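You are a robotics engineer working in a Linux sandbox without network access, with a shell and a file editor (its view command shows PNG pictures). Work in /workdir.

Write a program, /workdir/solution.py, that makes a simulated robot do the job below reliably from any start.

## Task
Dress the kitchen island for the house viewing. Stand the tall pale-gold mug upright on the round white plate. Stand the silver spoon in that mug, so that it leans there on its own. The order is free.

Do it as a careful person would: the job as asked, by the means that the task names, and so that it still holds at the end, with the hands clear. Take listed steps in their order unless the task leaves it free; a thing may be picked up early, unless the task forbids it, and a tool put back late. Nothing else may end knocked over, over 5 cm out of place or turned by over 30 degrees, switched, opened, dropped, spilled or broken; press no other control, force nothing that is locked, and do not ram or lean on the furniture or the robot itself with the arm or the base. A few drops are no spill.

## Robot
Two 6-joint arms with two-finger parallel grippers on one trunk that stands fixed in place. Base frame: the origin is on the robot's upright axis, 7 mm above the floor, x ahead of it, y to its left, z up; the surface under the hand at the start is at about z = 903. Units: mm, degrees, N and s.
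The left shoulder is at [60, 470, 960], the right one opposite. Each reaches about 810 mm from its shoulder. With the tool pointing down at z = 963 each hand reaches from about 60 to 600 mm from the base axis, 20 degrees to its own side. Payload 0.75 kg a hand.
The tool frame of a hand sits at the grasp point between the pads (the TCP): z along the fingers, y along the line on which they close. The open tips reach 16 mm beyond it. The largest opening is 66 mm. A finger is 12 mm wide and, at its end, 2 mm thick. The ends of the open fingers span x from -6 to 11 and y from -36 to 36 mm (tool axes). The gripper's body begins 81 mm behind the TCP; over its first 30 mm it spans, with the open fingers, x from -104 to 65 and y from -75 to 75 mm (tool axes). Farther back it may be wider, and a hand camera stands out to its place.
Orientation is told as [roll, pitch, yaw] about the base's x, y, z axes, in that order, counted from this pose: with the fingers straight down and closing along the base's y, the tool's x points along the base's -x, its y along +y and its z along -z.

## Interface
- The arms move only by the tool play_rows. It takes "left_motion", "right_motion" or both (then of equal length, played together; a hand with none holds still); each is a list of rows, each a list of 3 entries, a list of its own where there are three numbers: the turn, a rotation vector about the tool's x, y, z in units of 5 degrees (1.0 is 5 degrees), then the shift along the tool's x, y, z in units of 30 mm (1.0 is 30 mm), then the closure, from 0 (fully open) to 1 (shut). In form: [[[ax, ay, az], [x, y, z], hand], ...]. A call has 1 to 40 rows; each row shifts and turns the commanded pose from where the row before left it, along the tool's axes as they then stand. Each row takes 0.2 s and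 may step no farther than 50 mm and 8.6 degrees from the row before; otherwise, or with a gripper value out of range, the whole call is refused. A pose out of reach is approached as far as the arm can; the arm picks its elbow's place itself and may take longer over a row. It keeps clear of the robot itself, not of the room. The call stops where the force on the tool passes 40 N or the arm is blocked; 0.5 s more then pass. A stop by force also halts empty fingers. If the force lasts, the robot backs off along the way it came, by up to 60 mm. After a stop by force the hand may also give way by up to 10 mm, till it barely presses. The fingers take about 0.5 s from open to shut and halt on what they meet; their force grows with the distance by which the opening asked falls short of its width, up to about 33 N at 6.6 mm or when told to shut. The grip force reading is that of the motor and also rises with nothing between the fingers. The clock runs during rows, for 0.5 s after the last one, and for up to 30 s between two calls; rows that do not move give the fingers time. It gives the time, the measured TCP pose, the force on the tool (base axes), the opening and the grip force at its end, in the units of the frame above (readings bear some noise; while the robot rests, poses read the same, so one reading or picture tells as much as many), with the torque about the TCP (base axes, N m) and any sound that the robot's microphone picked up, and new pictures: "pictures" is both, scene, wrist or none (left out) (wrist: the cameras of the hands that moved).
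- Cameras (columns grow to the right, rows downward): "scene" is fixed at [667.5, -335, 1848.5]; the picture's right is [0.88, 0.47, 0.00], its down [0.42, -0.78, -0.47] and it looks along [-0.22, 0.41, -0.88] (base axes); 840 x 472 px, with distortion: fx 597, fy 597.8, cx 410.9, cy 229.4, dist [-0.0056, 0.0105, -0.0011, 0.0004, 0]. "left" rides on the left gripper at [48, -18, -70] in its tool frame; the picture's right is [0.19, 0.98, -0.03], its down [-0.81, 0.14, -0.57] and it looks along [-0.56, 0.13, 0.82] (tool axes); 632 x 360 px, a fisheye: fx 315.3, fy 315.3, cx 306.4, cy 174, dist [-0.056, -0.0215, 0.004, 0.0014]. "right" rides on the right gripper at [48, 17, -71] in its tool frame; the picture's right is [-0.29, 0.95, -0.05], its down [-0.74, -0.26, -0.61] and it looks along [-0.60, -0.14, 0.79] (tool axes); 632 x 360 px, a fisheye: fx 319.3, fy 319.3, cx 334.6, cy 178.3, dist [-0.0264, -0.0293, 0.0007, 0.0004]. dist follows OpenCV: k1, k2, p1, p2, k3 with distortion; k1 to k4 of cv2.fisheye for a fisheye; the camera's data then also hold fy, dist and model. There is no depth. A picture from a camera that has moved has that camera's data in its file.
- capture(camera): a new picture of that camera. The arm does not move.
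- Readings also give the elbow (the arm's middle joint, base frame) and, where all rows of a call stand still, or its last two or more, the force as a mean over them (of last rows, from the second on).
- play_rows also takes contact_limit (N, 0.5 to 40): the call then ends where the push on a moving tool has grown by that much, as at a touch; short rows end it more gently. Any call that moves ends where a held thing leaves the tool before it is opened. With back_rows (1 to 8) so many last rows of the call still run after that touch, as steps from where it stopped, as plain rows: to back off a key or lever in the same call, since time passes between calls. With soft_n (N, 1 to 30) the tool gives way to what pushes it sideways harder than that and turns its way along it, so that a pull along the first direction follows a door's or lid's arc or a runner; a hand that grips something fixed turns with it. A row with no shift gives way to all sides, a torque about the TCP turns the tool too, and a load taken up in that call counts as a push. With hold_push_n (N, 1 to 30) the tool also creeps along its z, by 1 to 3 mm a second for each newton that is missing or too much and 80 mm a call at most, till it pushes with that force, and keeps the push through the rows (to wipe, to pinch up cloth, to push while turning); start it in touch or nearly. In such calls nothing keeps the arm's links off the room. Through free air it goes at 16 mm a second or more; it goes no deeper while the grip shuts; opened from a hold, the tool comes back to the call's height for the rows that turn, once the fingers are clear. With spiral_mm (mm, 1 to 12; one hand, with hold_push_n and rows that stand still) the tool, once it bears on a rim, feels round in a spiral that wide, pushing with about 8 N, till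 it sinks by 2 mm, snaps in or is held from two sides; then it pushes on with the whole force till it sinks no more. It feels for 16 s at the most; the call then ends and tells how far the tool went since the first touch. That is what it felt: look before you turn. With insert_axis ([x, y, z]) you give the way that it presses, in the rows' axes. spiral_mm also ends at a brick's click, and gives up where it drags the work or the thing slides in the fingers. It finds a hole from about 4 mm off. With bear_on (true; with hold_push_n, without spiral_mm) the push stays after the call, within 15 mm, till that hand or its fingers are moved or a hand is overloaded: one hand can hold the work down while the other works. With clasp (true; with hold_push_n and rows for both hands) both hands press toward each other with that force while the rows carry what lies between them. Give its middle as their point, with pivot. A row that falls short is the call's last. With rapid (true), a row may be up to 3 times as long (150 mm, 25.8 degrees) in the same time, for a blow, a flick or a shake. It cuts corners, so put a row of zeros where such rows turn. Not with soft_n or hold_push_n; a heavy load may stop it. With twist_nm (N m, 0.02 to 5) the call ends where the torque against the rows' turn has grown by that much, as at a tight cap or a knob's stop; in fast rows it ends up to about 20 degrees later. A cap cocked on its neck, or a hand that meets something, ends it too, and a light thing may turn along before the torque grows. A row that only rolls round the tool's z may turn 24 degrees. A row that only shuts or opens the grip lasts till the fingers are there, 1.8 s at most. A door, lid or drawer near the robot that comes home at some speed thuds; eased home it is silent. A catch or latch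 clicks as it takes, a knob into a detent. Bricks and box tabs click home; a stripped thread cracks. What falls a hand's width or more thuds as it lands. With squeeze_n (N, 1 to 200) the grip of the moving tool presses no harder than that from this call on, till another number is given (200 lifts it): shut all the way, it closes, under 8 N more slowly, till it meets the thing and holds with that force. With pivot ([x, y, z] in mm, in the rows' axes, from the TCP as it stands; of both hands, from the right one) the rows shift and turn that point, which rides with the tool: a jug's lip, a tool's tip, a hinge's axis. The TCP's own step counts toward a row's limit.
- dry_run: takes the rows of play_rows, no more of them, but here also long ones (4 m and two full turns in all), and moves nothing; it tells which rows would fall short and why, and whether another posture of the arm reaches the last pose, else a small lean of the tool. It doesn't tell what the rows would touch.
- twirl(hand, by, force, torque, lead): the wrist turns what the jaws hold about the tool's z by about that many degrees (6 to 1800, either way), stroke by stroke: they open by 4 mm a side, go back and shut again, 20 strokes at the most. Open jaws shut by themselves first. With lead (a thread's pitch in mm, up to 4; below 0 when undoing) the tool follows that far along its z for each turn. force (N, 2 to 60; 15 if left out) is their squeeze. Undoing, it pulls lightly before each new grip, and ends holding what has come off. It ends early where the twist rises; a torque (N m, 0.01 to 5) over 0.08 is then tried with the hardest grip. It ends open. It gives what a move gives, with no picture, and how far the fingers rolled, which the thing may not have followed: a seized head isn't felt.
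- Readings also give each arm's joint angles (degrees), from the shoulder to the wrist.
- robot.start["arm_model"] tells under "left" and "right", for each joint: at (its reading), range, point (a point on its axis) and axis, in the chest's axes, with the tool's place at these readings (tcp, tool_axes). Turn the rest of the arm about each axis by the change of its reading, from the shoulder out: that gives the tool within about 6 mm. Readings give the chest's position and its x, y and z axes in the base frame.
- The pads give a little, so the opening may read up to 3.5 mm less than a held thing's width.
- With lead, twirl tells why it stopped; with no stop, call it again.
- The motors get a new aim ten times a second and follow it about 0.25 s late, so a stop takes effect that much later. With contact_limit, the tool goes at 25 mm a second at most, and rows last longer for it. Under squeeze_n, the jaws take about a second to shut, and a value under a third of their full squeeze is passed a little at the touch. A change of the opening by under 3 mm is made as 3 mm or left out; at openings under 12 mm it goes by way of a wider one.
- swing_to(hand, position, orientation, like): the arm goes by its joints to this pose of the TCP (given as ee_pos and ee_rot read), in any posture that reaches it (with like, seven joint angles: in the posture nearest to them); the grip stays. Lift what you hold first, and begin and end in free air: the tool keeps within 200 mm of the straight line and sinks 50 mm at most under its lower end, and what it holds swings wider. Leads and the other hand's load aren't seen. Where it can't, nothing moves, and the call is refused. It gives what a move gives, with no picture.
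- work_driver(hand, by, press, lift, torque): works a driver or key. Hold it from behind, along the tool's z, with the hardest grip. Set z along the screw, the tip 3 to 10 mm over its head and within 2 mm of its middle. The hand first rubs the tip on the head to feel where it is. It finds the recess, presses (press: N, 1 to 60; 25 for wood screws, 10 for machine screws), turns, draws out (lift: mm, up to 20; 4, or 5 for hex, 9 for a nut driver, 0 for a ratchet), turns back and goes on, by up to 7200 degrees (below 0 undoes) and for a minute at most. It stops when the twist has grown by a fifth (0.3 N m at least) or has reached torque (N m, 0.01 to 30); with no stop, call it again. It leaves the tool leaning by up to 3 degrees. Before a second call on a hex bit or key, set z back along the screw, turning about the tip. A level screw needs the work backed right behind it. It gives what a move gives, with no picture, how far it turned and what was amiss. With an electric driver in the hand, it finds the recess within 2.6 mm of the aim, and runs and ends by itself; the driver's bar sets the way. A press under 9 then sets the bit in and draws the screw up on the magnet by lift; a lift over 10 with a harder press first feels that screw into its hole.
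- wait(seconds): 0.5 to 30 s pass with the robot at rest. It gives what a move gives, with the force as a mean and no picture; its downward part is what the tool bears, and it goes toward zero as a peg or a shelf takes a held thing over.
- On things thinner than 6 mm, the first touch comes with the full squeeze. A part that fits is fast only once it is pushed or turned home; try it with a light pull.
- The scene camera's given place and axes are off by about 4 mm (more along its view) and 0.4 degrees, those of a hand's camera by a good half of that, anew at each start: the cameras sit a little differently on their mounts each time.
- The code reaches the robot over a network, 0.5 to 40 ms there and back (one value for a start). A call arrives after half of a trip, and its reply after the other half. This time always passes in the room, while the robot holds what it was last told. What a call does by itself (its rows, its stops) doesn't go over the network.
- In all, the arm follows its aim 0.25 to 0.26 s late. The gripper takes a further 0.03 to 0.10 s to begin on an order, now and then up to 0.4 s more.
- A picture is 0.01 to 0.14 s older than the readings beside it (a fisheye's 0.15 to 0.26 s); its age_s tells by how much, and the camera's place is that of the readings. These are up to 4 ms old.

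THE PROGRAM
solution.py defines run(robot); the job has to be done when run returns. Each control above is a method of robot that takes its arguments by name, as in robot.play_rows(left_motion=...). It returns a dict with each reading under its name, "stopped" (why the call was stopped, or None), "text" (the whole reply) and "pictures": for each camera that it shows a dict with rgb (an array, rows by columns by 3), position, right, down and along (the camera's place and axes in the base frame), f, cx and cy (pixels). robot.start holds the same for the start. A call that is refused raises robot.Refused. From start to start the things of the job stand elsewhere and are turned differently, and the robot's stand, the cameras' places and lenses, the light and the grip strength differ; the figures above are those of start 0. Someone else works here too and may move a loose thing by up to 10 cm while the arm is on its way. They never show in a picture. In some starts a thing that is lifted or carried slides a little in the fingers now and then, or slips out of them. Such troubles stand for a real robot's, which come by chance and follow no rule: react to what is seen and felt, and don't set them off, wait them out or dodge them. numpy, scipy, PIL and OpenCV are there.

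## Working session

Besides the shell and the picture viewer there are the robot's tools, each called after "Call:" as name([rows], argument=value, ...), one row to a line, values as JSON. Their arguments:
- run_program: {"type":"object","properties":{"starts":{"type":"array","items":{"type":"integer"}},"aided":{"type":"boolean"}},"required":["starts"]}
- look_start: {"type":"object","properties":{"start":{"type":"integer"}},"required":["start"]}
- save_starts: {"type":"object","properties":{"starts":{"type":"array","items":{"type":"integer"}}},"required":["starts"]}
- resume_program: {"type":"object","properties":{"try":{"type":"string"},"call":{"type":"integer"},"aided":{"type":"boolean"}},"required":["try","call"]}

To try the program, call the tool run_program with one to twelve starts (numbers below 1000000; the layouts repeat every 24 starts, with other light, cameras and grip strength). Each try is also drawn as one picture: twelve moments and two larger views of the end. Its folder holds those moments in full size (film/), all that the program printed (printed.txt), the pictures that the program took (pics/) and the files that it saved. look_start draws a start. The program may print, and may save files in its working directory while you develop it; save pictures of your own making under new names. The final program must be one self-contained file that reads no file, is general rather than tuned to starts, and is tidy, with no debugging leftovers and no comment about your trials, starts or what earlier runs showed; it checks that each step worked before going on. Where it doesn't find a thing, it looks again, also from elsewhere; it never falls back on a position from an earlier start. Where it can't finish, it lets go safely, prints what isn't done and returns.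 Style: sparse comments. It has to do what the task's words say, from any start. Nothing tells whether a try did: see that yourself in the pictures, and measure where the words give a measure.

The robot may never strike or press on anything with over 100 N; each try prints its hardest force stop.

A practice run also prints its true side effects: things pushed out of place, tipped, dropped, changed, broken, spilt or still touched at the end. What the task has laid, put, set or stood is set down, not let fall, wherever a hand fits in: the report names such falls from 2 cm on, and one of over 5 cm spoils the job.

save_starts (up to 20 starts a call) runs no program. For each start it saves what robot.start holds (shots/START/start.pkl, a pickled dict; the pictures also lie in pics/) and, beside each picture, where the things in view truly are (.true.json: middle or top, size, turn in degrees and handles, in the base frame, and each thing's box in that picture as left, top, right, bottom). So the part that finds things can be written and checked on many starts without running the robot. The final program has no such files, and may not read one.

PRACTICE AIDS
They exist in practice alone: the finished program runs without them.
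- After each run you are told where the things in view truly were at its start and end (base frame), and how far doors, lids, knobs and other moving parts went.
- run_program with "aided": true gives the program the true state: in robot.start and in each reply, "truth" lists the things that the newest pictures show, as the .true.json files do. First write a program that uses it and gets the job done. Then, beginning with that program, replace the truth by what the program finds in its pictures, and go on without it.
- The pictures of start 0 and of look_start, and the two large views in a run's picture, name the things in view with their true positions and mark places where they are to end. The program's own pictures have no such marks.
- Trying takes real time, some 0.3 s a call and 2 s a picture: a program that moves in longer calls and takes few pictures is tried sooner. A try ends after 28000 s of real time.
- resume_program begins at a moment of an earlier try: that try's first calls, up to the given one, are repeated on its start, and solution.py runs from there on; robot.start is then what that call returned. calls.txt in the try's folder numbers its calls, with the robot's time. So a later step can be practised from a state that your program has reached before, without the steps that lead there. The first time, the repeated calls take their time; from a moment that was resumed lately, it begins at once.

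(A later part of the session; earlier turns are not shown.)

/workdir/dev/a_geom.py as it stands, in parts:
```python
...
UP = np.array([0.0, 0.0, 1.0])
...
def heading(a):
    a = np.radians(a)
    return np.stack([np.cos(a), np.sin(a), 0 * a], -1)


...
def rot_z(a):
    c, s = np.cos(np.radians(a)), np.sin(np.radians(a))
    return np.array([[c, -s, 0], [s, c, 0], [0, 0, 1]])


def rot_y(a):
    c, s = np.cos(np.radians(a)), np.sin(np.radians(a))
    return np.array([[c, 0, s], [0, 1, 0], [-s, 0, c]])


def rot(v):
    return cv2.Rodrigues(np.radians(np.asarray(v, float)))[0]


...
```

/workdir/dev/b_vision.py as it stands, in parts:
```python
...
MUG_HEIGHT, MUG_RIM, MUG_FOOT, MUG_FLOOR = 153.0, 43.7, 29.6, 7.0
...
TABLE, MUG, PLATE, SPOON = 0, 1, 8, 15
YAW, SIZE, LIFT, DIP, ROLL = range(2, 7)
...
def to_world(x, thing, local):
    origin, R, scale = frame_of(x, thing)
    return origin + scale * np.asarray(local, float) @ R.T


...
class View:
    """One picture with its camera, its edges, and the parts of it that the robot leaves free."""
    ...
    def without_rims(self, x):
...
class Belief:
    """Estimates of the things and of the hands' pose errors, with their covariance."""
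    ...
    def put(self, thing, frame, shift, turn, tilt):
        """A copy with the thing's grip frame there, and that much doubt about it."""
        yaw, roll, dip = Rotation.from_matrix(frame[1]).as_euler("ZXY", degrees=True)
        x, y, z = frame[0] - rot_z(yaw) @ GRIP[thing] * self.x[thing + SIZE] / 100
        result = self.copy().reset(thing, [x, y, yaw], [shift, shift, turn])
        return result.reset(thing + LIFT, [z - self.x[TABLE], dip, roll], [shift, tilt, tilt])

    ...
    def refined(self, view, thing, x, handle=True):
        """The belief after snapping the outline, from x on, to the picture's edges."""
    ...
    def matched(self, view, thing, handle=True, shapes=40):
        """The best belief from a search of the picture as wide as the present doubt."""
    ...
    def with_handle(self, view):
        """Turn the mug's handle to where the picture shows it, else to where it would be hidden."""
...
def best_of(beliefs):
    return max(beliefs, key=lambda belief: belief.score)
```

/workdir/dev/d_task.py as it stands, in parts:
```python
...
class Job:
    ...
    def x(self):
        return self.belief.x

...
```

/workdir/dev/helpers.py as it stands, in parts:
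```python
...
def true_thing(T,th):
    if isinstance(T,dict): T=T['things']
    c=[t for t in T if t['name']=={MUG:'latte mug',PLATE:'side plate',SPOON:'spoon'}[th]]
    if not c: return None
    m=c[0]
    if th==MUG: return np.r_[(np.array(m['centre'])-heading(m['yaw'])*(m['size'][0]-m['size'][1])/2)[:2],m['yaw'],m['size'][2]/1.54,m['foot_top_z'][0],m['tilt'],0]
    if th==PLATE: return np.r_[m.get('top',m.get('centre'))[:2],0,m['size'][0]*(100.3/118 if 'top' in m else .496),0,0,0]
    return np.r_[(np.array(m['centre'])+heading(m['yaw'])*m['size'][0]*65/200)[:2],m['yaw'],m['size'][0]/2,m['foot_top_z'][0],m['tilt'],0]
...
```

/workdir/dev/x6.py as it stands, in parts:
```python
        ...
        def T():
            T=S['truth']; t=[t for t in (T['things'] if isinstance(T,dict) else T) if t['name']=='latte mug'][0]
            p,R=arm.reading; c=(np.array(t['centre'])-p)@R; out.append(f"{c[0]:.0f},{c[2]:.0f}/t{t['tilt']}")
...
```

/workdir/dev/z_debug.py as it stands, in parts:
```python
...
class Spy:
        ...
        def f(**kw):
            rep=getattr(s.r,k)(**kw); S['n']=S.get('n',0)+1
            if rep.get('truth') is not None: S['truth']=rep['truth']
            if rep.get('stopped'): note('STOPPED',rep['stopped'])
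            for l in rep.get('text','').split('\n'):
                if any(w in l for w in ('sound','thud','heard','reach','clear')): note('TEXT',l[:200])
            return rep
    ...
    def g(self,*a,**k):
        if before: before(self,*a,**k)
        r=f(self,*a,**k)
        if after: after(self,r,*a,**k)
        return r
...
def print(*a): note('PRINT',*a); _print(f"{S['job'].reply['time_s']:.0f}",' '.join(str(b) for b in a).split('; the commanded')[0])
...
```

```bash
cd /workdir && cat dev/d_task.py
```

```text
# ---------------------------------------------------------------- planning
# A hold is the pose of a hand in a thing's grip frame. Plans are tuples that begin with their leeway.

MUG_PINCH, SPOON_PINCH = np.array([3.0, 0, 9]), np.array([3.0, 0, 10])
MUG_OPENING, SPOON_OPENING, CARRY_HEIGHT = 31.0, 28.0, 39.0
SPOON_PITCH, SPOON_POINT = 112.0, np.array([33.5, 0, 15])
AMPLE = 8.0


def pinch_pose(point, azimuth, pitch, pinch=SPOON_PINCH):
    R = aim(azimuth, pitch)
    return point - R @ pinch, R


def first_ample(plans):
    """The first plan with ample leeway, else the one with the most."""
    seen = []
    for plan in plans:
        if plan[0] >= AMPLE:
            return plan
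        seen.append(plan)
    return best(seen)


def outward(hand, point):
    return bearing(point[:2] - shoulder(hand)[:2])


def hands_near(point):
    return sorted(HANDS, key=lambda hand: np.linalg.norm(point[:2] - shoulder(hand)[:2]))


def on_plate(x):
    return off_plate(x, place_of(x, MUG)) < 20 and not fallen(x)


def off_spoon(x, place):
    spine = to_world(x, SPOON, np.linspace(SPOON_END, SPOON_POINT, 11))
    return np.linalg.norm(spine[:, :2] - place, axis=1).min()


def headway(x, pose):
    """Height of the hand's body over the island and the plate."""
    points = pose[0] + np.vstack(HAND_HULLS) @ pose[1].T
    over_plate = np.linalg.norm(points[:, :2] - place_of(x, PLATE), axis=1) < PLATE_RADIUS + 20
    return (points[:, 2] - PLATE_HEIGHT * over_plate).min() - x[TABLE]


def with_mug(x, place, yaw):
    x = x.copy()
    lift = PLATE_FLOOR if off_plate(x, place) < 25 else 0
    x[[MUG, MUG + 1, MUG + YAW, MUG + LIFT, MUG + DIP, MUG + ROLL]] = *place, yaw, lift, 0, 0
    return x


def way_out(hold, back, aside=0.0):
    """The shift, in the mug's frame, that takes the fingers off its rim or out of its handle."""
    if hold[0][2] > 30:
        return -back * hold[1][:, 2]
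    return np.array([-aside, -back * np.sign(hold[1][1, 2]), 0])


def mug_pose(x, hold, back=0.0, aside=0.0):
    return compose(grip_frame(x, MUG), shifted(hold, way_out(hold, back, aside)))


def aloft(x, hold, pose):
    """The hand's pose, raised or lowered till the lowest point of the held mug is at carrying height."""
    grip, R = compose(pose, inverted(hold))
    lowest = grip[2] + ((MUG_HULL - GRIP[MUG]) @ R[2]).min() * x[MUG + SIZE] / 100
    return raised(pose, x[TABLE] + CARRY_HEIGHT - lowest)


def hover_pose(x, hold):
    return aloft(x, hold, mug_pose(x, hold))


def mug_leeway(hand, x, hold, back=60):
    return leeway(hand, [mug_pose(x, hold), mug_pose(x, hold, back), hover_pose(x, hold)])


def rim_holds(x):
    """Holds on the upper half of the lying mug's rim, one finger inside, from its top down."""
    top = bearing(frame_of(x, MUG)[1][2])
    for pitch, angle, azimuth in product((40, 60), sorted(range(-105, 106, 15), key=abs), (90, -90)):
        wall = rot_z(top + angle) @ [mug_radius(139) - 2, 0, 139] - GRIP[MUG]
        yield compose((wall * x[MUG + SIZE] / 100, rot_z(top + angle) @ rot_y(5)),
                      pinch_pose(0, azimuth, pitch, MUG_PINCH))


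def mug_grasp(hand, x):
    """Leeway and hold of a hand that takes the mug by its handle or, if it lies, by its rim."""
    if fallen(x):
        return best((min(mug_leeway(hand, x, hold, 100), headway(x, mug_pose(x, hold)) - 12), hold)
                    for hold in rim_holds(x))
    azimuth = -90 if to_local(x, MUG, shoulder(hand))[1] > 0 else 90
    holds = [pinch_pose(0, azimuth, pitch, MUG_PINCH) for pitch in (22, 14, 32, 40)]
    return first_ample((mug_leeway(hand, x, hold, 100), hold) for hold in holds)


def easy_yaw(hand, x, hold, place):
    """The mug's yaw at a new place for which the hand need not turn much."""
    return outward(hand, place) - bearing(hold[1][:, 2]) if fallen(x) else x[MUG + YAW]


def carry_leeway(hand, x, goal, hold):
    margin = mug_leeway(hand, goal, hold)
    if margin < 0:
        return margin
    return min(margin, leeway(hand, line(hover_pose(x, hold), hover_pose(goal, hold), 40)))


def placing(hand, x, hold):
    """Leeway and outcome of setting the mug on the plate, turned as little as will do."""
    plate = place_of(x, PLATE)
    goals = (with_mug(x, plate - short * heading(outward(hand, plate))[:2], easy_yaw(hand, x, hold, plate) + turn)
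             for short in (0, 8) for turn in sorted(range(-120, 121, 8), key=abs))
    return first_ample((carry_leeway(hand, x, goal, hold), goal) for goal in goals)


def mug_plan(x):
    """Leeway, hand and outcome of taking the mug straight to the plate."""
    plans = []
    for hand in HANDS:
        margin, hold = mug_grasp(hand, x)
        then, goal = placing(hand, x, hold) if margin > -AMPLE else (-99, x)
        plans.append((min(margin, then), hand, goal))
    return best(plans)


def spoon_frame(x):
    """Grip frame of the lying spoon, with part of its roll as far as the table allows."""
    roll = np.clip(0.6 * x[SPOON + ROLL], -11, 11) * (abs(x[SPOON + ROLL]) < 45)
    return to_world(x, SPOON, GRIP[SPOON]), rot_z(x[SPOON + YAW]) @ rot([roll, 0, 0])


def spoon_grasp(hand, x):
    """Leeway, skew and pitch of a hand that takes the lying spoon by its handle."""
    def plan(skew, pitch):
        pose = compose(spoon_frame(x), pinch_pose(0, 180 + skew, pitch))
        margin = leeway(hand, [pose, raised(pose, 40)]) + 4
        return min(margin, off_mug(x, swept(hand, [pose]), 0) - 15) if margin > 0 else margin, skew, pitch

    return first_ample(plan(skew, SPOON_PITCH + change)
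                       for skew in (0, -12, 12, -24, 24) for change in (0, -8, 6, -16))


def hanging_pose(x, hold, point, azimuth, tilt):
    """The hand's pose with the spoon's point there, swung outward by tilt from plumb."""
    grip, axes = inverted(hold)
    chord = axes @ (SPOON_POINT - GRIP[SPOON]) * x[SPOON + SIZE] / 100
    R = aim(azimuth, np.degrees(np.arcsin(unit(chord)[2])) - tilt) @ rot_z(-bearing(chord))
    return point - R @ (grip + chord), R


def dipping_route(x, hold, azimuth, tilt, shares=(1, 0.66, 0.33, 0)):
    """Poses that take the spoon's point down the mug's axis, from over its rim (1) to its floor (0)."""
    floor, rim = to_world(x, MUG, [MUG_FLOOR * UP, MUG_HEIGHT * UP])
    return [hanging_pose(x, hold, floor + s * (rim + 25 * UP - floor), azimuth, 1 + s * tilt) for s in shares]


def spoon_stances(hand, x, hold, side=1):
    """Leeway, azimuth and tilt of the ways to lower the spoon into the mug."""
    for tilt in (10, 28):
        for aside in (15, 30, 0, 50, -15, -30, -50):
            azimuth = outward(hand, place_of(x, MUG)) + side * aside
            yield leeway(hand, dipping_route(x, hold, azimuth, tilt)), azimuth, tilt


def spoon_plan(x):
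    """Leeway and hand for standing the spoon in the mug as things are."""
    def plan(hand):
        margin, _, pitch = spoon_grasp(hand, x)
        return min(margin, first_ample(spoon_stances(hand, x, pinch_pose(0, 180, pitch)))[0]), hand

    return first_ample(plan(hand) for hand in hands_near(place_of(x, SPOON)))


def erecting_routes(hand, x, start, pitch):
    """Leeway, legs, azimuth and tilt of the ways from the lying spoon to one that hangs beside the mug."""
    hold, point = pinch_pose(0, 180, pitch), start[0] + start[1] @ SPOON_PINCH
    spine = (np.linspace(0, SPOON_POINT - GRIP[SPOON] - 11 * UP, 5) - hold[0]) @ hold[1]
    body = np.vstack([spine, 1.15 * np.vstack(HAND_HULLS) + 25 * UP])
    away = unit(np.append(point[:2] - place_of(x, MUG), 0))
    for lift in (26, 100, 190):
        for margin, azimuth, tilt in spoon_stances(hand, x, hold, -np.sign(inverse(hand, *start)[5])):
            aside = azimuth - outward(hand, place_of(x, MUG))
            erect = pinch_pose(point + (lift + 150) * UP, outward(hand, point) + aside, pitch - 94)
            turn = [raised((p, R), point[2] + lift - p[2] - (body @ R[2]).min())
                    for p, R in joint_line(hand, inverse(hand, *raised(start, 26)), inverse(hand, *erect), 0.5)]
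            rise = line(turn[-1], shifted(dipping_route(x, hold, azimuth, tilt)[0], 110 * away), 14)
            route = (turn + rise)[::3]
            gap = min(off_mug(x, np.vstack([p + spine @ R.T for p, R in route]), 0) - 10,
                      off_mug(x, swept(hand, route[::2]), 0) - 15)
            yield min(margin, leeway(hand, route) + 4, gap), (turn, rise), azimuth, tilt


def direct_plan(x, spoon_lies):
    """Leeway, hand and outcome of the first step of a plan without stopovers; no outcome means the spoon."""
    if on_plate(x):
        return *spoon_plan(x), None
    margin, hand, goal = mug_plan(x)
    if not spoon_lies or margin < -AMPLE:
        return margin, hand, goal
    after = spoon_plan(goal)[0] if off_spoon(x, place_of(x, PLATE)) > 65 else -99
    before, spoon_hand = spoon_plan(x)
    if after >= min(before, AMPLE) or fallen(x):
        return min(margin, after), hand, goal
    return min(margin, before), spoon_hand, None


def stopover_plans(x, spoon_lies, ground):
    """Leeway, hand and outcome of first moving the mug to a free spot, nearest spots first."""
    places = np.mgrid[ground[0][0]:ground[1][0]:35, ground[0][1]:ground[1][1]:35].reshape(2, -1).T
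    grasps = {hand: mug_grasp(hand, x) for hand in HANDS}
    for place in sorted(places, key=lambda place: np.linalg.norm(place - place_of(x, MUG))):
        if off_plate(x, place) < x[PLATE + SIZE] / 100 * PLATE_RADIUS + 52 or spoon_lies and off_spoon(x, place) < 75:
            continue
        for turn, (hand, (margin, hold)) in product((0, -20, 20, -45, 45, -80, 80), grasps.items()):
            goal = with_mug(x, place, easy_yaw(hand, x, hold, place) + turn)
            if margin > -3 and carry_leeway(hand, x, goal, hold) >= min(margin - 2, AMPLE):
                then = max(mug_grasp(h, goal)[0] for h in HANDS) if fallen(x) else direct_plan(goal, spoon_lies)[0]
                yield then, hand, goal


def drag_grasp(hand, x, thing):
    """Leeway and hold of a hand that pinches the handle of a lying thing from above, as steeply as it can."""
    point, axes = grip_frame(x, thing)
    bar = axes[:, 2 if thing == MUG else 0]

    def plan(pitch, aside, side):
        along = aim(outward(hand, point) + aside, pitch)[:, 2]
        across = side * unit(np.cross(bar, along))
        R = np.c_[np.cross(across, along), across, along]
        pose = point - R @ SPOON_PINCH, R
        margin = min(leeway(hand, [pose, raised(pose, 45)]), headway(x, pose), 55 - 100 * abs(across[2]))
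        if margin > -AMPLE:
            points = np.vstack(arm_hulls(hand, *pose, SPOON_OPENING))
            margin = min(margin, off_mug(x, points, 0, 0) + 8 if thing == MUG else off_mug(x, points, 0) - 8)
        return margin, compose(inverted((point, axes)), pose)

    return first_ample(plan(*choice) for choice in product((90, 75, 62, 52, 45), (0, -20, 20, -40, 40, -65, 65), (1, -1)))


def footprint(x, thing):
    spine = np.linspace(SPOON_END, SPOON_POINT, 11)
    hull = {MUG: np.vstack([MUG_HULL, RING * 37 + 76 * UP]), PLATE: RING * PLATE_RADIUS, SPOON: spine}[thing]
    return to_world(x, thing, hull)


def drag_plans(x, thing, others, ground):
    """Leeway, hand, hold and end pose of dragging a lying thing to where it can be taken, short ways first."""
    point, axes = grip_frame(x, thing)
    shape = (footprint(x, thing) - point) @ axes
    obstacles = cKDTree(np.vstack([footprint(x, other)[:, :2] for other in others]))
    grasps = [(*drag_grasp(hand, x, thing), hand) for hand in hands_near(point)]
    moves = product(range(-200, 81, 40), range(-200, 201, 40), range(-125, 126, 25))
    for dx, dy, turn in sorted(moves, key=np.linalg.norm)[1:]:
        frame = point + [dx, dy, 0], rot_z(turn) @ axes
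        stages = [(p + shape @ R.T)[:, :2] for p, R in (between((point, axes), frame, s / 4) for s in range(5))]
        gaps = [obstacles.query(stage)[0].min() for stage in stages]
        if min(gaps) < min(gaps[0] - 3, 20) or gaps[-1] < 25 or stages[-1][:, 0].mean() < ground[0][0]:
            continue
        goal = Belief(x, np.eye(len(x))).put(thing, frame, 1, 1, 1).x
        for margin, hold, hand in grasps:
            if margin > -4:
                end = compose(frame, hold)
                way = leeway(hand, line(compose((point, axes), hold), end, 40)) + max(AMPLE + 2 - margin, 0)
                yield min(way, way > 0 and TAKING[thing](hand, goal)[0] - 6), hand, hold, end


TAKING = {MUG: mug_grasp, SPOON: spoon_grasp}


# --------------------------------------------------------------------- job

SURE = {MUG: 0.5, PLATE: 0.55, SPOON: 0.36}
FOUND = {MUG: 0.57, PLATE: 0.65, SPOON: 0.47}


class Job:
    def __init__(self, robot):
        self.robot, self.reply, self.belief = robot, robot.start, Belief()
        self.arms = {hand: Arm(self, hand) for hand in HANDS}
        self.spoon_lies, self.spoon_in, self.ground = True, False, None

    @property
    def x(self):
        return self.belief.x

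    def other(self, arm):
        return self.arms[HANDS[arm.hand == "left"]]

    def take_arm(self, hand):
        self.other(self.arms[hand]).park()
        return self.arms[hand]

    # Looking

    def picture(self, camera):
        return self.robot.capture(camera=camera)["pictures"][camera]

    def view(self, camera):
        picture = dict(self.picture(camera))
        if camera in self.arms:
            picture["position"] = picture["position"] + self.arms[camera].reading[1] @ self.arms[camera].mount
        return View(camera, picture, {hand: (*arm.reading, arm.width) for hand, arm in self.arms.items()}, self.x)

    def accept(self, belief, thing, scores=SURE):
        if belief.score > scores[thing]:
            self.belief = belief
        return belief.score > scores[thing]

    def confirm(self, view, thing):
        """Whether the thing shows about where it is believed to be."""
        return self.accept(self.belief.copy().loosen(thing, [2, 2, 1, 0.3]).matched(view, thing), thing)

    def find(self, view, thing):
        return self.confirm(view, thing) or self.accept(self.belief.discovered(view, thing), thing, FOUND)

    def guess(self, view, thing):
        belief = self.belief.discovered(view, thing)
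        return best_of([belief, self.belief.with_mug_fallen(view)]) if thing == MUG else belief

    def expect(self, arm, thing):
        if not self.confirm(self.view(arm.hand), thing):
            raise Setback(f"the {NAMES[thing]} is not where it was")

    def watch(self, arm, point, distances, other_poses=()):
        """Bring a hand's camera to bear on a point, clear of the other arm in those poses, if it can."""
        other = self.other(arm)
        taken = cKDTree(swept(other.hand, [other.pose, *other_poses]))
        for distance in distances:
            for pitch in (80, 70, 60, 50):
                R = aim(outward(arm.hand, point), pitch)
                pose = point - distance * R @ unit([-0.45, 0.18 * SIDE[arm.hand], 1]), R
                if (leeway(arm.hand, [pose]) > 3 and room(self.x, arm.hand, [pose]) > 70
                        and taken.query(swept(arm.hand, [pose]))[0].min() > 90):
                    arm.travel(pose)
                    return True
        return False

    def search(self, thing, hint):
        """Look for a thing with the hands' cameras: at a hinted place, then all over the island."""
        spots = [(hands_near(hint)[0], np.append(hint, self.x[TABLE]))]
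        spots += [(hand, (shoulder(hand) + 560 * heading(-SIDE[hand] * inward)) * [1, 1, 0] + self.x[TABLE] * UP)
                  for hand in hands_near(hint) for inward in (45, 15, -15)]
        for hand, spot in spots:
            if (self.watch(self.take_arm(hand), spot, (220, 280, 340, 420))
                    and self.accept(self.guess(self.view(hand), thing), thing, FOUND)):
                return True
        return False

    def look_into_mug(self, hand):
        """Measure the mug from close by; gives the best belief with the spoon in it."""
        if not self.watch(self.take_arm(hand), to_world(self.x, MUG, [10, 0, 95]), (200, 240, 300, 380, 480)):
            return self.belief.copy()
        view = self.view(hand)
        if not self.accept(self.belief.matched(view, MUG, False).with_handle(view), MUG):
            raise Setback("the mug is not where it was")
        self.confirm(view, PLATE)
        return self.belief.with_spoon_in_mug(view)

    def survey(self):
        """Find all three things afresh."""
        for arm in self.arms.values():
            arm.park()
        view = self.view("scene")
        for thing in (PLATE, MUG):
            if not self.confirm(view, thing):
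                guess = self.guess(view, thing)
                if not (self.accept(guess, thing, FOUND) or self.search(thing, place_of(guess.x, thing))):
                    raise Impasse(f"the {NAMES[thing]} is not to be seen")
        if fallen(self.x):
            self.spoon_in, self.spoon_lies = False, self.accept(self.belief.discovered(view, SPOON), SPOON, FOUND)
            return
        near, far = hands_near(place_of(self.x, MUG))
        leaning = self.look_into_mug(near)
        lying = self.belief.discovered(view, SPOON)
        if not self.spoon_lies and leaning.score < SURE[SPOON] and lying.score < FOUND[SPOON]:
            leaning = self.look_into_mug(far)
        odds = leaning.score - lying.score + (-0.15 if self.spoon_lies else 0.15)
        self.spoon_in = odds > 0 and self.accept(leaning, SPOON)
        self.spoon_lies = not self.spoon_in and (
            self.accept(lying, SPOON, FOUND) or self.search(SPOON, place_of(lying.x, SPOON)))

    def sight(self, arm, thing, holds, target):
        """Find the target again; gives the likeliest of the holds, corrected by the pictures."""
        other = self.other(arm)
        views = [self.view(camera) for camera in ["scene"] + [other.hand] * (not other.parked)]
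        if not (any([self.confirm(view, target) for view in views]) or any(self.find(view, target) for view in views)):
            raise Setback(f"the {NAMES[target]} is not to be seen")
        results = []
        for hold in holds:
            belief = self.belief.put(thing, compose(arm.pose, inverted(hold)), 7, 4 if thing == MUG else 0.1, 5)
            total = 0.0 if results else 0.15
            for view in views:
                match = belief.matched(view, thing)
                if match.score > SURE[thing]:
                    belief, total = match, total + match.score - 0.3
            results.append((total, belief))
        self.belief = best(results)[1]
        return compose(inverted(grip_frame(self.x, thing)), arm.pose)

    # The mug

    def take_mug(self, arm, hold):
        self.expect(arm, MUG)
        for back, aside in ((85, 15), (45, 0)):
            arm.move(mug_pose(self.x, hold, back, aside), within=6)
            self.expect(arm, MUG)
        arm.grip(MUG_OPENING)
        arm.move(mug_pose(self.x, hold, 22), 6)
        self.confirm(self.view(arm.hand), MUG)
        arm.move(mug_pose(self.x, hold), 5, within=2.5)
        arm.grip(0)
        if not (1.5 if fallen(self.x) else 4) < arm.width < 14:
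            raise Setback("the fingers have missed the mug")

    def carry_mug(self, arm, hold, goal):
        offset = place_of(goal, MUG) - place_of(goal, PLATE)
        arm.move(hover_pose(self.x, hold), 6, within=5)
        for _ in range(4):
            start, end = arm.pose, hover_pose(goal, hold)
            legs = int(apart(start, end) / 90) + 1
            for leg in range(1, legs + 1):
                arm.move(aloft(self.x, hold, between(start, end, leg / legs)), 12, within=5)
            hold = self.sight(arm, MUG, [hold], PLATE)
            if on_plate(goal) and off_plate(self.x, place_of(goal, PLATE)) > 15:
                margin, goal = placing(arm.hand, self.x, hold)
                offset = place_of(goal, MUG) - place_of(goal, PLATE)
                if margin < 0:
                    raise Setback("the plate has been moved out of reach")
            else:
                goal = with_mug(self.x, place_of(self.x, PLATE) + offset, goal[MUG + YAW])
            if apart(arm.pose, hover_pose(goal, hold)) < 10:
                break
        arm.touch_down(mug_pose(goal, hold), 14, 6.5)
        self.belief = self.belief.put(MUG, grip_frame(goal, MUG), 0.1, 5, 0.1).loosen(MUG, [7, 7])

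    def move_mug(self, arm, goal):
        hold = mug_grasp(arm.hand, self.x)[1]
        back = first_ample((mug_leeway(arm.hand, self.x, hold, back) + AMPLE, back) for back in (140, 100))[1]
        arm.travel(mug_pose(self.x, hold, back, 25))
        self.watch(self.other(arm), to_world(goal, MUG, 60 * UP), (280, 340, 420, 520, 640),
                   line(hover_pose(self.x, hold), hover_pose(goal, hold), 90))
        try:
            self.take_mug(arm, hold)
            self.carry_mug(arm, hold, goal)
        except Setback:
            arm.put_back()
            raise
        finally:
            arm.let_go(MUG_OPENING, arm.pose[1] @ hold[1].T @ way_out(hold, 110))

    # The spoon

    def take_spoon(self, arm):
        """Gives the pose and the pitch with which the spoon was taken."""
        _, skew, pitch = spoon_grasp(arm.hand, self.x)
        hold = pinch_pose(0, 180 + skew, pitch)
        arm.travel(raised(compose(spoon_frame(self.x), hold), 95))
        self.expect(arm, SPOON)
        arm.opening = SPOON_OPENING + 12
        arm.move(raised(compose(spoon_frame(self.x), hold), 42), within=6)
        self.expect(arm, SPOON)
        arm.opening = SPOON_OPENING + abs(skew) / 3
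        arm.touch_down(compose(spoon_frame(self.x), hold), 26, 10)
        arm.grip(0)
        start = arm.pose
        if 0.5 < arm.width < 17:
            arm.follow(line(start, raised(start, 16), 4))
        if not 0.5 < arm.width < 17:
            raise Setback("the fingers have missed the spoon")
        return start, pitch

    def dip_spoon(self, arm, hold, azimuth, tilt):
        """Bring the hanging spoon over the mug and lower it to the floor."""
        for look in range(5):
            twists = (90, -90) if arm.width < 4 and not look else (0,)
            holds = [compose((0, rot([twist, 0, 0]) @ rot_y(-droop)), hold) for droop in (0, 18, 36) for twist in twists]
            before = place_of(self.x, MUG)
            hold = self.sight(arm, SPOON, holds, MUG)
            if np.linalg.norm(place_of(self.x, MUG) - before) > 15 or leeway(
                    arm.hand, dipping_route(self.x, hold, azimuth, tilt)) < 0:
                side = 1 if wrap(azimuth - outward(arm.hand, before)) > 0 else -1
                margin, azimuth, tilt = first_ample(spoon_stances(arm.hand, self.x, hold, side))
                if margin < -5:
                    raise Setback("the spoon cannot be brought over the mug")
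            top = dipping_route(self.x, hold, azimuth, tilt)[0]
            if apart(arm.pose, top) < 9:
                break
            if top[0][2] > arm.pose[0][2] + 8:
                arm.move(raised(arm.pose, top[0][2] - arm.pose[0][2]), within=6)
            arm.move(top, 9, within=4)
        route = dipping_route(self.x, hold, azimuth, tilt, (1, 0.75, 0.5, 0.25, 0))
        for pose in route[:-1]:
            arm.move(pose, 8, within=4)
        rest = compose(inverted(arm.pose), route[-1])
        self.confirm(self.view(arm.hand), MUG)
        end = compose(arm.pose, rest)
        fingers = np.vstack(finger_hulls(arm.width)) @ end[1].T + end[0]
        rim = to_world(self.x, MUG, MUG_HEIGHT * UP)
        clearance = fingers[np.linalg.norm(fingers[:, :2] - rim[:2], axis=1) < 50, 2].min(initial=2000) - rim[2]
        arm.follow(line(arm.pose, raised(end, max(2 - clearance, 0)), 4))

    def stand_spoon(self, arm):
        self.watch(arm, to_world(self.x, SPOON, [-65, 0, 0]), (130, 170, 220, 280))
        self.belief.loosen(SPOON, [5, 5, 2, 1, 0, 1.5, 9])
        if not self.find(self.view(arm.hand), SPOON) or spoon_grasp(arm.hand, self.x)[0] < -3:
            raise Setback("the spoon is not where it was")
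        hold = pinch_pose(0, 180, SPOON_PITCH)
        stances = [pose for aside in (-30, 30) for pose in
                   dipping_route(self.x, hold, outward(arm.hand, place_of(self.x, MUG)) + aside, 10, (1, 0))]
        self.watch(self.other(arm), to_world(self.x, MUG, MUG_HEIGHT * UP), (220, 270, 330, 400, 500, 620),
                   [raised(compose(spoon_frame(self.x), hold), 95), *stances])
        try:
            start, pitch = self.take_spoon(arm)
            _, (turn, rise), azimuth, tilt = first_ample(erecting_routes(arm.hand, self.x, start, pitch))
            arm.follow(line(arm.pose, turn[0], 6) + turn)
            arm.follow(rise)
            self.dip_spoon(arm, pinch_pose(0, 180, pitch), azimuth, tilt)
            self.spoon_lies = False
        except Setback:
            arm.put_back()
            raise
        finally:
            arm.let_go(40, 50 * UP - 55 * arm.pose[1][:, 2])

    # The whole

    def drag(self, thing, arm, hold, end):
        """Slide a lying thing over the island by its handle."""
        def grasp(height):
            return raised(compose(grip_frame(self.x, thing), hold), height)

        arm.travel(shifted(grasp(50), -60 * grasp(0)[1][:, 2]))
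        try:
            self.expect(arm, thing)
            arm.opening = SPOON_OPENING
            arm.move(grasp(42), within=6)
            self.expect(arm, thing)
            arm.touch_down(grasp(0), 26, 10)
            arm.grip(0)
            if arm.width < 0.5:
                raise Setback(f"the fingers have missed the {NAMES[thing]}")
            height = arm.pose[0][2] + 6
            arm.move(raised(arm.pose, 6), 4, within=5)
            arm.move(raised(end, height - end[0][2]), 7, within=8)
        finally:
            arm.let_go(SPOON_OPENING, 60 * UP - 50 * arm.pose[1][:, 2])

    def next_step(self):
        if self.ground is None:
            places = np.array([place_of(self.x, thing) for thing in (MUG, PLATE, SPOON)[:2 + self.spoon_lies]])
            self.ground = places.min(0) - [70, 80], places.max(0) + [0, 80]
        things = (MUG, PLATE, SPOON)[:2 + self.spoon_lies]
        lying = MUG if fallen(self.x) else SPOON
        if lying in things and max(TAKING[lying](hand, self.x)[0] for hand in HANDS) < 2:
            plan = first_ample(chain([(-4,)], drag_plans(self.x, lying, set(things) - {lying}, self.ground)))
            if plan[0] > -4:
                return self.drag(lying, self.take_arm(plan[1]), *plan[2:])
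        plan = direct_plan(self.x, self.spoon_lies)
        if plan[0] < 2:
            plan = first_ample(chain([plan], stopover_plans(self.x, self.spoon_lies, self.ground)))
        margin, hand, goal = plan
        if margin < -4:
            raise Impasse("the things cannot be brought together")
        if goal is None:
            self.stand_spoon(self.take_arm(hand))
        else:
            self.move_mug(self.take_arm(hand), goal)

    def undone(self):
        return (["the mug does not stand on the plate"] * (not on_plate(self.x))
                + ["the spoon is not seen in the mug"] * (not self.spoon_in))

    def run(self):
        patience, undone = 16, ["the mug and the spoon have not been placed"]
        while patience >= 0:
            patience -= 1
            try:
                self.survey()
                undone = self.undone()
                if patience < 0 or on_plate(self.x) and not self.spoon_lies:
                    break
                self.next_step()
            except Setback as trouble:
                print("Setback:", trouble)
                patience -= 5 * isinstance(trouble, Impasse)
        for arm in self.arms.values():
            with suppress(Setback):
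                arm.park()
        print("Not done: " + "; ".join(undone) if undone else "Done.")


def run(robot):
    Job(robot).run()
```

```bash
cd /workdir && cat dev/helpers.py dev/z_debug.py dev/x6.py dev/lg.sh dev/sheet.py dev/t5.py dev/ed.py; ls; ls runs 2>/dev/null | tail -30
```

```text
np.set_printoptions(precision=1,suppress=True,linewidth=200)
def arms_of(r): return {h:(np.array(r[h+'_ee_pos']),Rotation.from_euler('xyz',r[h+'_ee_rot'],degrees=True).as_matrix()@TOOL_DOWN,r[h+'_width']) for h in HANDS}
def draw(v,x,things,S=1,im=None,col=(0,0,255)):
    if im is None:
        im=v.lens['rgb'][:,:,::-1].copy()
        e=cv2.morphologyEx(v.free,cv2.MORPH_GRADIENT,np.ones((2,2)))>0; im[e]=(255,120,0)
        im=cv2.resize(im,None,fx=S,fy=S,interpolation=cv2.INTER_CUBIC)
    for t in things:
        for u in v.trace(x,t)[1]: cv2.circle(im,tuple(int(a) for a in np.clip((u+.5)*S,-9999,9999)),1,col,-1)
    return im
def true_thing(T,th):
    if isinstance(T,dict): T=T['things']
    c=[t for t in T if t['name']=={MUG:'latte mug',PLATE:'side plate',SPOON:'spoon'}[th]]
    if not c: return None
    m=c[0]
    if th==MUG: return np.r_[(np.array(m['centre'])-heading(m['yaw'])*(m['size'][0]-m['size'][1])/2)[:2],m['yaw'],m['size'][2]/1.54,m['foot_top_z'][0],m['tilt'],0]
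    if th==PLATE: return np.r_[m.get('top',m.get('centre'))[:2],0,m['size'][0]*(100.3/118 if 'top' in m else .496),0,0,0]
    return np.r_[(np.array(m['centre'])+heading(m['yaw'])*m['size'][0]*65/200)[:2],m['yaw'],m['size'][0]/2,m['foot_top_z'][0],m['tilt'],0]
def truth(T):
    a=[true_thing(T,t) for t in (MUG,PLATE,SPOON)]; z=a[0][4]
    for t in a: t[4:]=0
    return np.r_[z,np.concatenate(a)]

import pickle, time, traceback
LOG=[]; VIEWS=[]; S={'truth':{}, 'job':None}
def note(*a):
    LOG.append(f"[{S['job'].reply['time_s'] if S['job'] else 0:6.1f} #{S.get('n',0)}] "+' '.join(str(b) for b in a))
class Spy:
    def __init__(s,r): s.r=r; s.start=r.start; s.Refused=r.Refused
    def __getattr__(s,k):
        def f(**kw):
            rep=getattr(s.r,k)(**kw); S['n']=S.get('n',0)+1
            if rep.get('truth') is not None: S['truth']=rep['truth']
            if rep.get('stopped'): note('STOPPED',rep['stopped'])
            for l in rep.get('text','').split('\n'):
                if any(w in l for w in ('sound','thud','heard','reach','clear')): note('TEXT',l[:200])
            return rep
        return f
def tr(th):
    T=S['truth']; T=T['things'] if isinstance(T,dict) and T else T
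    c=[t for t in T if t['name']=={MUG:'latte mug',PLATE:'side plate',SPOON:'spoon'}[th] and 'centre' in t]
    return f"{NAMES[th]}{np.int_(c[0]['centre'])} y{c[0]['yaw']:.0f} t{c[0]['tilt']} z{c[0]['foot_top_z'][0]:.0f}" if c else ''
def hook(cls,name,before=None,after=None):
    if not hasattr(cls,name): return
    f=getattr(cls,name)
    def g(self,*a,**k):
        if before: before(self,*a,**k)
        r=f(self,*a,**k)
        if after: after(self,r,*a,**k)
        return r
    setattr(cls,name,g)
def a_view(j,v,cam):
    S['job']=j
    VIEWS.append(dict(v=v,name=cam,pic=v.lens,arms={h:(*a.reading,a.width) for h,a in j.arms.items()},x=j.x.copy(),cov=j.belief.cov.copy(),truth=S['truth'],fits=[],by=traceback.extract_stack()[-3].name,im=draw(v,j.x,())))
    v.k=len(VIEWS)-1; S['v']=v; note('view',v.k,cam,VIEWS[-1]['by'],tr(MUG),tr(SPOON),tr(PLATE))
hook(Belief,'refined',after=lambda b,r,v,*a,**k: setattr(r,'v',v))
hook(Belief,'with_handle',after=lambda b,r,v,*a,**k: setattr(r,'v',v))
def a_accept(j,ok,b,th,*a,**k):
    v=getattr(b,'v',S['v']); t=true_thing(S['truth'],th) if len(S['truth']) else None
    VIEWS[v.k]['fits'].append((th,b.x.copy(),b.score,ok)); draw(v,b.x,(th,),im=VIEWS[v.k]['im'],col=(0,200,0) if ok else (0,0,255))
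    if b.x[th]>-1000: note('   fit',NAMES[th],round(b.score,2),'OK' if ok else 'NO',b.x[th:th+7],'tab',round(b.x[0],1),'err',None if t is None else (b.x[th:th+4]-t[:4]),'hand',b.x[ERROR[v.name]] if v.name in ERROR else '')
def a_follow(arm,r,poses,*a,**k):
    note('follow',arm.hand,len(poses),poses[-1][0],'miss',arm.pose[0]-poses[-1][0],rotvec(arm.pose[1]@poses[-1][1].T),'F',np.array(arm.job.reply[arm.hand+'_wrist_force']),'w',arm.width,'q',np.int_(inverse(arm.hand,*arm.reading)),*((tr(MUG),tr(SPOON)) if arm.opening<45 else ()))
hook(Job,'run',before=lambda j: S.update(job=j)); hook(Job,'view',after=a_view); hook(Job,'accept',after=a_accept); hook(Arm,'follow',after=a_follow)
hook(Arm,'grip',after=lambda arm,r,o,*a,**k: note('grip',arm.hand,o,arm.width,arm.job.reply[arm.hand+'_finger_force'],tr(MUG),tr(SPOON)))
hook(Arm,'touch_down',after=lambda arm,r,g,*a,**k: note('touch',r,round(arm.pose[0][2]-g[0][2],1)))
for n in ('survey','move_mug','stand_spoon','drag'):
    hook(Job,n,before=lambda j,*a,n=n,**k: note('==',n,*[getattr(b,'hand',b[MUG:MUG+5] if isinstance(b,np.ndarray) else b) for b in a]))
def a_sight(j,hold,arm,th,holds,target):
    t=true_thing(S['truth'],th) if len(S['truth']) else None
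    for w in VIEWS[-2:]:
        if w['by'] in('sight','<listcomp>'):
            v=w['v']; draw(v,j.x,(th,),im=w['im'],col=(255,0,255)); sc=j.belief.copy().loosen(th,[1,1]).refined(v,th,j.x).score; w['fits'].append((th,j.x.copy(),sc,True)); note('   sight',v.name,round(sc,2))
    note('   held',NAMES[th],j.x[th:th+7],'true',t,'hold',hold[0],rotvec(hold[1]@holds[0][1].T),'point',to_world(j.x,th,SPOON_POINT if th==SPOON else [0,0,0]),'centre',to_world(j.x,th,[-65,0,10] if th==SPOON else [19,0,77]),'target',j.x[target:target+2],'tab',round(j.x[0],1))
hook(Job,'sight',after=a_sight)
hook(Job,'look_into_mug',after=lambda j,b,h: (note('   leaning',round(b.score,2)),b.score>.2 and draw(S['v'],b.x,(SPOON,),im=VIEWS[-1]['im'],col=(255,0,255))))
hook(Job,'survey',after=lambda j,r: note('   state lies',j.spoon_lies,'in',j.spoon_in,'off',round(off_plate(j.x,j.x[1:3]),1)))
_print=print
def print(*a): note('PRINT',*a); _print(f"{S['job'].reply['time_s']:.0f}",' '.join(str(b) for b in a).split('; the commanded')[0])
_run=run
def run(robot):
    try: _run(Spy(robot))
    except Exception as e: _print("CRASH",repr(e),[(f.name,f.line[:70]) for f in traceback.extract_tb(e.__traceback__) if f.name!="g"][-3:])
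    _print('t',S['job'].reply['time_s'],'calls',S['n'],'views',len(VIEWS))
    open('log.txt','w').write('\n'.join(LOG)+'\n')
    for i,v in enumerate(VIEWS):
        im=v.pop('im'); v.pop('v'); cv2.putText(im,f"{i} {v['name']} {v['by']} "+' '.join(f'{f[2]:.2f}' for f in v['fits']),(5,im.shape[0]-8),0,.7,(0,255,255),2); cv2.imwrite(f'o{i:02d}.jpg',im)
    pickle.dump(VIEWS,open('views.pkl','wb'))
def _run(robot):
    j=Job(robot); j.survey(); hand=max(HANDS,key=lambda h: mug_grasp(h,j.x)[0]); arm=j.take_arm(hand)
    for rep in range(3):
      out=[]
      try:
        hold=mug_grasp(hand,j.x)[1]
        arm.travel(handle_pose(j.x,hold,100,25)); j.take_mug(arm,hold)
        def T():
            T=S['truth']; t=[t for t in (T['things'] if isinstance(T,dict) else T) if t['name']=='latte mug'][0]
            p,R=arm.reading; c=(np.array(t['centre'])-p)@R; out.append(f"{c[0]:.0f},{c[2]:.0f}/t{t['tilt']}")
        T(); s=arm.pose; a=raised(s,45); b=shifted(raised(s,110),-60*heading(outward(hand,s[0])))
        arm.follow(line(s,a,6)); T()
        for k in range(8):
            arm.follow(line(a,b,8)+line(b,a,8)); T()
        arm.touch_down(s,14,6.5)
      except Setback as e: out.append(str(e)[:50])
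      print(*out); arm.let_go(HANDLE_OPENING, -110 * unit(arm.pose[1][:, 2] * [1, 1, 0])); j.survey()
#!/bin/bash
# run pattern before after
grep -E -B${3:-6} -A${4:-2} -m${5:-1} "$2" /workdir/runs/$1/log.txt | sed 's/  */ /g; s/\[ /[/g; s/\. / /g; s/ plate\[.*//' | cut -c1-${W:-190}
import sys,glob,cv2
from tools import tile
fs=sorted(glob.glob(f'/workdir/runs/{sys.argv[1]}/**/o[0-9]*.jpg',recursive=True))
if len(sys.argv)>2: fs=[fs[i] for i in eval(sys.argv[2]) if i<len(fs)]
n=2 if len(fs)<=4 else 3 if len(fs)<=12 else 4
w={2:760,3:560,4:440}[n]
cv2.imwrite('/tmp/o.png',tile([cv2.imread(f) for f in fs],n,(w,w*9//16)))
from vt import *
class Fake(Job):
    def __init__(s,t):
        s.belief=Belief(); s.belief.x[:22]=t; s.spoon_in=False; s.spoon_lies=True; s.out=[]
        places=np.array([place_of(s.x,th) for th in (MUG,PLATE,SPOON)]); s.ground=places.min(0)-[70,80],places.max(0)+[0,80]
    def take_arm(s,h): return h
    def move_mug(s,h,goal):
        m,hold=mug_grasp(h,s.x)
        s.out.append(f'{h[0]}:mug{np.int_(goal[1:4])}({m:.0f},{carry_leeway(h,s.x,goal,hold):.0f})'); s.belief.x=goal
    def stand_spoon(s,h):
        m,skew,pitch=spoon_grasp(h,s.x); r=first_ample(erecting_routes(h,s.x,compose(spoon_frame(s.x),pinch_pose(0,180+skew,pitch)),pitch))
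        s.out.append(f'{h[0]}:spoon{np.int_((m,skew,pitch))}{np.int_([r[0],r[2]-outward(h,s.x[1:3]),r[3]])}'); s.spoon_in=True; s.spoon_lies=False; s.low=r[0]
    def drag(s,th,h,hold,end):
        s.belief=s.belief.put(th,compose(end,inverted(hold)),1,1,1); s.out.append(f'{h[0]}:drag{NAMES[th]}{np.int_(s.x[th:th+3])}')
def lying(b,place,phi,side):
    R=rot_z(phi)@rot_y(84.7)@rot_z(63*side); s=b.x[MUG+SIZE]/100
    return b.put(MUG,(np.r_[place,b.x[TABLE]+36.5*s]+s*R@(GRIP[MUG]-76*UP),R),1,1,1).x
def go(n,kind=None,seed=None):
    j=Fake(truth(json.load(open(f'shots/{n}/pics/000_scene.true.json'))['things'])); t0=time.time(); j.low=9; ok=False
    if kind:
        g=np.random.default_rng(seed); th={'m':MUG,'f':MUG,'F':MUG,'s':SPOON,'S':SPOON,'p':PLATE}[kind]; x0=j.x.copy()
        while 1:
            a=g.uniform(0,360); x=x0.copy(); x[th:th+2]+=g.uniform(55,200 if kind=='S' else 100)*heading(a)[:2]; x[th+2]+=g.uniform(-1,1)*(180 if kind=='S' else 15)
            if kind in 'fF':
                phi=a+g.normal(0,15 if kind=='f' else 500); x=lying(j.belief,x[1:3]+90*heading(phi)[:2],phi,np.sign(np.cos(np.radians(phi))) if kind=='f' else g.choice([-1,1]))
            F={t:footprint(x,t)[:,:2] for t in (MUG,PLATE,SPOON)}
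            if F[th][:,0].mean()>385 and min(cKDTree(F[t]).query(F[th])[0].min() for t in F if t!=th)>12 and min(off_plate(x,F[t].mean(0)) for t in (MUG,SPOON))>105: break
        j.belief.x=x; j.out.append(f'{NAMES[th]}{np.int_(F[th].mean(0))}{int(wrap(phi if kind in "fF" else x[th+2]))}/{int(bearing(frame_of(x,th)[1][:,0]))}')
    try:
        for i in range(9):
            if j.spoon_in and on_plate(j.x): ok=True; break
            j.next_step()
    except Setback as e: j.out.append('IMPASSE')
    if kind is None or not ok or j.low<-2 or time.time()-t0>25: print(n,*j.out,round(time.time()-t0,1),flush=True)
    return ok
if __name__=='__main__':
  if len(sys.argv)>1:
    from multiprocessing import Pool
    for k in sys.argv[2]: print(k,np.mean(Pool(2).starmap(go,[(i%24,k,i) for i in range(int(sys.argv[1]))],1)))
  else:
    for n in range(24): go(n)
def sub(f,*pairs):
    f='/workdir/dev/'+{'a':'a_geom.py','b':'b_vision.py','c':'c_motion.py','d':'d_task.py','z':'z_debug.py'}.get(f,f); s=open(f).read()
    for a,b in pairs:
        assert s.count(a)==1,(f,a,s.count(a))
        s=s.replace(a,b)
    open(f,'w').write(s)
dev
old
pics
runs
shots
solution.py
start0
018_start8
019_start0
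020_start0
020_start13
020_start3
020_start8
021_start3
022_start0
022_start13
022_start3
022_start8
023_start13
024_start13
025_start13
026_start13
027_start13
028_start13
029_start3
029_start8
030_start13
030_start2
030_start21
031_start2
031_start21
032_start2
032_start21
033_start2
033_start21
034_start2
034_start21
```

```bash
cd /workdir && cat dev/vt.py dev/tools.py && for r in 022_start0 022_start13 022_start3 022_start8; do grep -E "leaning|fit spoon|view" runs/$r/log.txt | tail -3 | sed 's/  */ /g' | cut -c1-200; done; grep -n "GRIP = " old/v22/*.py; grep -n -A4 "def with_spoon_in_mug" old/v22/b_vision.py | tail -3
```

```text
import sys,pickle,json,time
sys.path.insert(0,'/workdir/dev')
exec(open('/workdir/dev/a_geom.py').read()+open('/workdir/dev/b_vision.py').read()+open('/workdir/dev/c_motion.py').read()+open('/workdir/dev/d_task.py').read())
exec(open('/workdir/dev/helpers.py').read())
from tools import tile
import numpy as np, cv2, pickle, json, glob
def project(c,P):
    P=np.atleast_2d(P)-c['position']; A=np.array([c['right'],c['down'],c['along']]); Q=P@A.T
    k=c['dist']
    if c['model']=='fisheye':
        r=np.hypot(Q[:,0],Q[:,1])+1e-9; t=np.arctan2(r,Q[:,2]); d=t*(1+k[0]*t**2+k[1]*t**4+k[2]*t**6+k[3]*t**8)
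        x,y=Q[:,0]*d/r,Q[:,1]*d/r
    else:
        a,b=Q[:,0]/Q[:,2],Q[:,1]/Q[:,2]; r2=a*a+b*b; g=1+k[0]*r2+k[1]*r2**2+k[4]*r2**3
        x=a*g+2*k[2]*a*b+k[3]*(r2+2*a*a); y=b*g+k[2]*(r2+2*b*b)+2*k[3]*a*b
    return np.c_[c['f']*x+c['cx'],c['fy']*y+c['cy']]
def tile(ims,n,size=None):
    if size is None: size=(ims[0].shape[1],ims[0].shape[0])
    ims=[cv2.resize(i,size,interpolation=cv2.INTER_AREA if i.shape[1]>size[0] else cv2.INTER_CUBIC) for i in ims]
    while len(ims)%n: ims.append(np.zeros_like(ims[0]))
    return np.vstack([np.hstack(ims[i:i+n]) for i in range(0,len(ims),n)])
[ 453.8 #166] fit spoon 0.27 NO [ 218.9 -435.9 -90. 95.9 -0. 0.4 -0.8] tab 901.1 err [-501.3 -584.3 -159. -3.6] hand 
[ 467.8 #169] view 49 right search mug[707 122 988] y92 t0 z909 spoon[ 697 88 1010] y69 t113 z914 
[ 467.8 #169] fit spoon 0.53 OK [ 898.8 -745. -114.2 95.7 0. -0.1 -3.6] tab 902.0 err [ 178.6 -893.4 -183.2 -3.8] hand [-1.4 -1.6 -1.4 -0.1 0.7 -3.6]
[ 299.0 #131] view 29 left look_into_mug mug[692 463 996] y77 t0 z919 spoon[ 679 433 1023] y-121 t93 z926 plate[690 448 923] y-34 t0 z912
[ 299.0 #131] leaning 0.53
[ 299.0 #131] fit spoon 0.53 OK [599.3 449.1 172. 95.6 153.4 76.1 -0.2] tab 908.7 err [-47.1 70.4 293. -1.9] hand [-2.5 3. -9.1 0.7 1.8 2.5]
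[ 257.3 #105] view 29 right look_into_mug mug[546 -39 993] y90 t0 z916 spoon[ 566 -49 1018] y-163 t78 z921 plate[543 -58 920] y179 t0 z910
[ 257.3 #105] leaning 0.84
[ 257.3 #105] fit spoon 0.84 OK [ 474.4 -94.5 -158. 95.6 157.3 75.5 -2.2] tab 912.2 err [-31. -27. 5. -1.9] hand [-0.8 2.6 4. -0.1 -2.2 -0.4]
[ 599.9 #215] view 58 right look_into_mug mug[669 -59 986] y111 t0 z916 spoon[ 693 -72 1009] y156 t79 z918 plate[681 -72 920] y-92 t0 z910
[ 599.9 #215] leaning 0.54
[ 599.9 #215] fit spoon 0.54 OK [ 592.1 -80.2 -178. 88.3 143.9 75.5 -1.3] tab 904.2 err [ -48.4 -31.6 -334. -0.2] hand [-4.9 0.2 -4.6 1.7 1.4 0.4]
old/v22/b_vision.py:21:GRIP = {MUG: np.array([74.3, 0, 94.5]), PLATE: np.zeros(3), SPOON: np.array([-123.0, 0, 4])}
411-        rim = to_world(self.x, MUG, MUG_HEIGHT * UP)
412-        radius = (MUG_RIM - 7) * self.x[MUG + SIZE] / 100
413-        guesses = [self.put(SPOON, (rim - radius * heading(yaw), rot_z(yaw + skew) @ rot_y(76)), 3, 0.1, 3)
```

```bash
cd /workdir && cat dev/t10.py; ls runs | tr '\n' ' '; cat > dev/t11.py <<'E'
from vt import *
import glob
def guesses(b,twists,skews,tilt,turn,step=10):
    rim = to_world(b.x, MUG, MUG_HEIGHT * UP); radius = (MUG_RIM - 7) * b.x[MUG + SIZE] / 100
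    for yaw,twist,skew in product(range(0,360,step),twists,skews):
        R=rot_z(yaw+skew) @ rot_y(70) @ rot([twist,0,0]) @ rot_y(6)
        yield b.put(SPOON,(rim-radius*heading(yaw)+R@[21,0,3.5],R),3,turn,tilt)
def one(f):
    out=[]
    for i,w in enumerate(pickle.load(open(f,'rb'))):
        if w['by']!='look_into_mug' or not len(w['truth']) or not w['fits'] or not w['fits'][0][3] or len(w['x'])!=34: continue
        m,s=true_thing(w['truth'],MUG),true_thing(w['truth'],SPOON)
        inside=s is not None and 50<s[5]<130
        v=View(w['name'],w['pic'],w['arms'],w['x']); b=Belief(w['x'],w['cov']).matched(v,MUG,False).with_handle(v); v2=v.without_rims(b.x); sc=[]
        for a in (((0,),(-12,12),3,.1),((0,60,120,180,240,300),(0,),4,.1),((0,90,180,270),(0,),4,15),((0,90,180,270),(-12,12),3,10)):
            t=time.time(); sc.append(round(best_of(g.refined(v2,SPOON,g.x) for g in guesses(b,*a)).score,2))
        out.append((inside,f.split('/')[-2],i,int(np.linalg.norm(v.position-to_world(b.x,MUG,[0,0,150]))),None if s is None else s[5],sc,round(time.time()-t,1)))
    return out
from multiprocessing import Pool
R=sum(Pool(2).map(one,sorted(glob.glob('runs/02[0-2]*/views.pkl')+glob.glob('runs/01[89]*/views.pkl')),1),[])
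for r in sorted(R,key=lambda r:r[:3]):
    if r[0]: print(*r)
N=np.array([r[5] for r in R if not r[0]]); print(len(N),np.sort(N,0)[-5:].T.round(2).tolist())
E
OMP_NUM_THREADS=1 timeout 560 python3 dev/t11.py 2>&1 | sed 's/np.float64//g' | tail -40
```

```text
from vt import *
import glob
ims=[]
for r in sys.argv[1:]:
  for f in sorted(glob.glob(f'runs/{r}/views.pkl')):
    V=pickle.load(open(f,'rb')); n=0
    for i,w in enumerate(V):
        m=true_thing(w['truth'],MUG)
        if m is None or m[5]<60 or len(w['x'])!=34 or n>3: continue
        n+=1; t0=time.time(); v=View(w['name'],w['pic'],w['arms'],w['x']); b0=Belief(w['x'],w['cov']); b=b0.with_mug_fallen(v); t1=time.time()-t0
        T=w['truth']; t=[t for t in (T['things'] if isinstance(T,dict) else T) if t['name']=='latte mug'][0]
        print(f[5:16],i,w['name'],len(list(v.yellow_bars(w['x']))),round(b.score,2),'up',round(b0.discovered(v,MUG).score,2),to_world(b.x,MUG,[17.5,0,77])-t['centre'],round(bearing(frame_of(b.x,MUG)[1][:,0])-t['yaw']),b.x[1:8],round(t1,1))
        ims.append(draw(v,b.x,(MUG,)))
cv2.imwrite('/tmp/o.png',tile(ims[:12],3,(560,315)))
003_start3 004_start19 005_start19 006_start19 007_start0 007_start18 008_start19 008_start7 008_start9 009_start0 009_start19 010_start19 010_start2 010_start8 010_start9 011_start18 011_start2 011_start21 014_start0 014_start19 014_start3 015_start0 015_start12 015_start13 015_start2 015_start21 015_start3 015_start8 015_start9 016_start17 016_start18 016_start2 016_start21 016_start8 017_start20 017_start26 017_start32 017_start41 017_start42 017_start45 018_start26 018_start42 018_start8 019_start0 020_start0 020_start13 020_start3 020_start8 021_start3 022_start0 022_start13 022_start3 022_start8 023_start13 024_start13 025_start13 026_start13 027_start13 028_start13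 029_start3 029_start8 030_start13 030_start2 030_start21 031_start2 031_start21 032_start2 032_start21 033_start2 033_start21 034_start2 034_start21 True 022_start0 23 263 97.0 [(0.46), (0.74), (0.64), (0.61)] 3.0
True 022_start0 31 272 113.0 [(0.29), (0.31), (0.32), (0.33)] 3.0
True 022_start0 32 358 113.0 [(0.31), (0.5), (0.5), (0.51)] 3.1
True 022_start0 40 272 113.0 [(0.26), (0.27), (0.27), (0.34)] 2.9
True 022_start0 48 273 113.0 [(0.31), (0.28), (0.28), (0.31)] 3.0
True 022_start13 29 255 93.0 [(0.53), (0.53), (0.54), (0.55)] 3.1
True 022_start3 29 252 78.0 [(0.83), (0.87), (0.85), (0.84)] 2.9
True 022_start8 58 267 79.0 [(0.54), (0.68), (0.58), (0.59)] 3.1
18 [[0.26, 0.26, 0.3, 0.36, 0.4], [0.26, 0.27, 0.3, 0.32, 0.41], [0.36, 0.36, 0.41, 0.41, 0.49], [0.4, 0.41, 0.41, 0.42, 0.5]]
```

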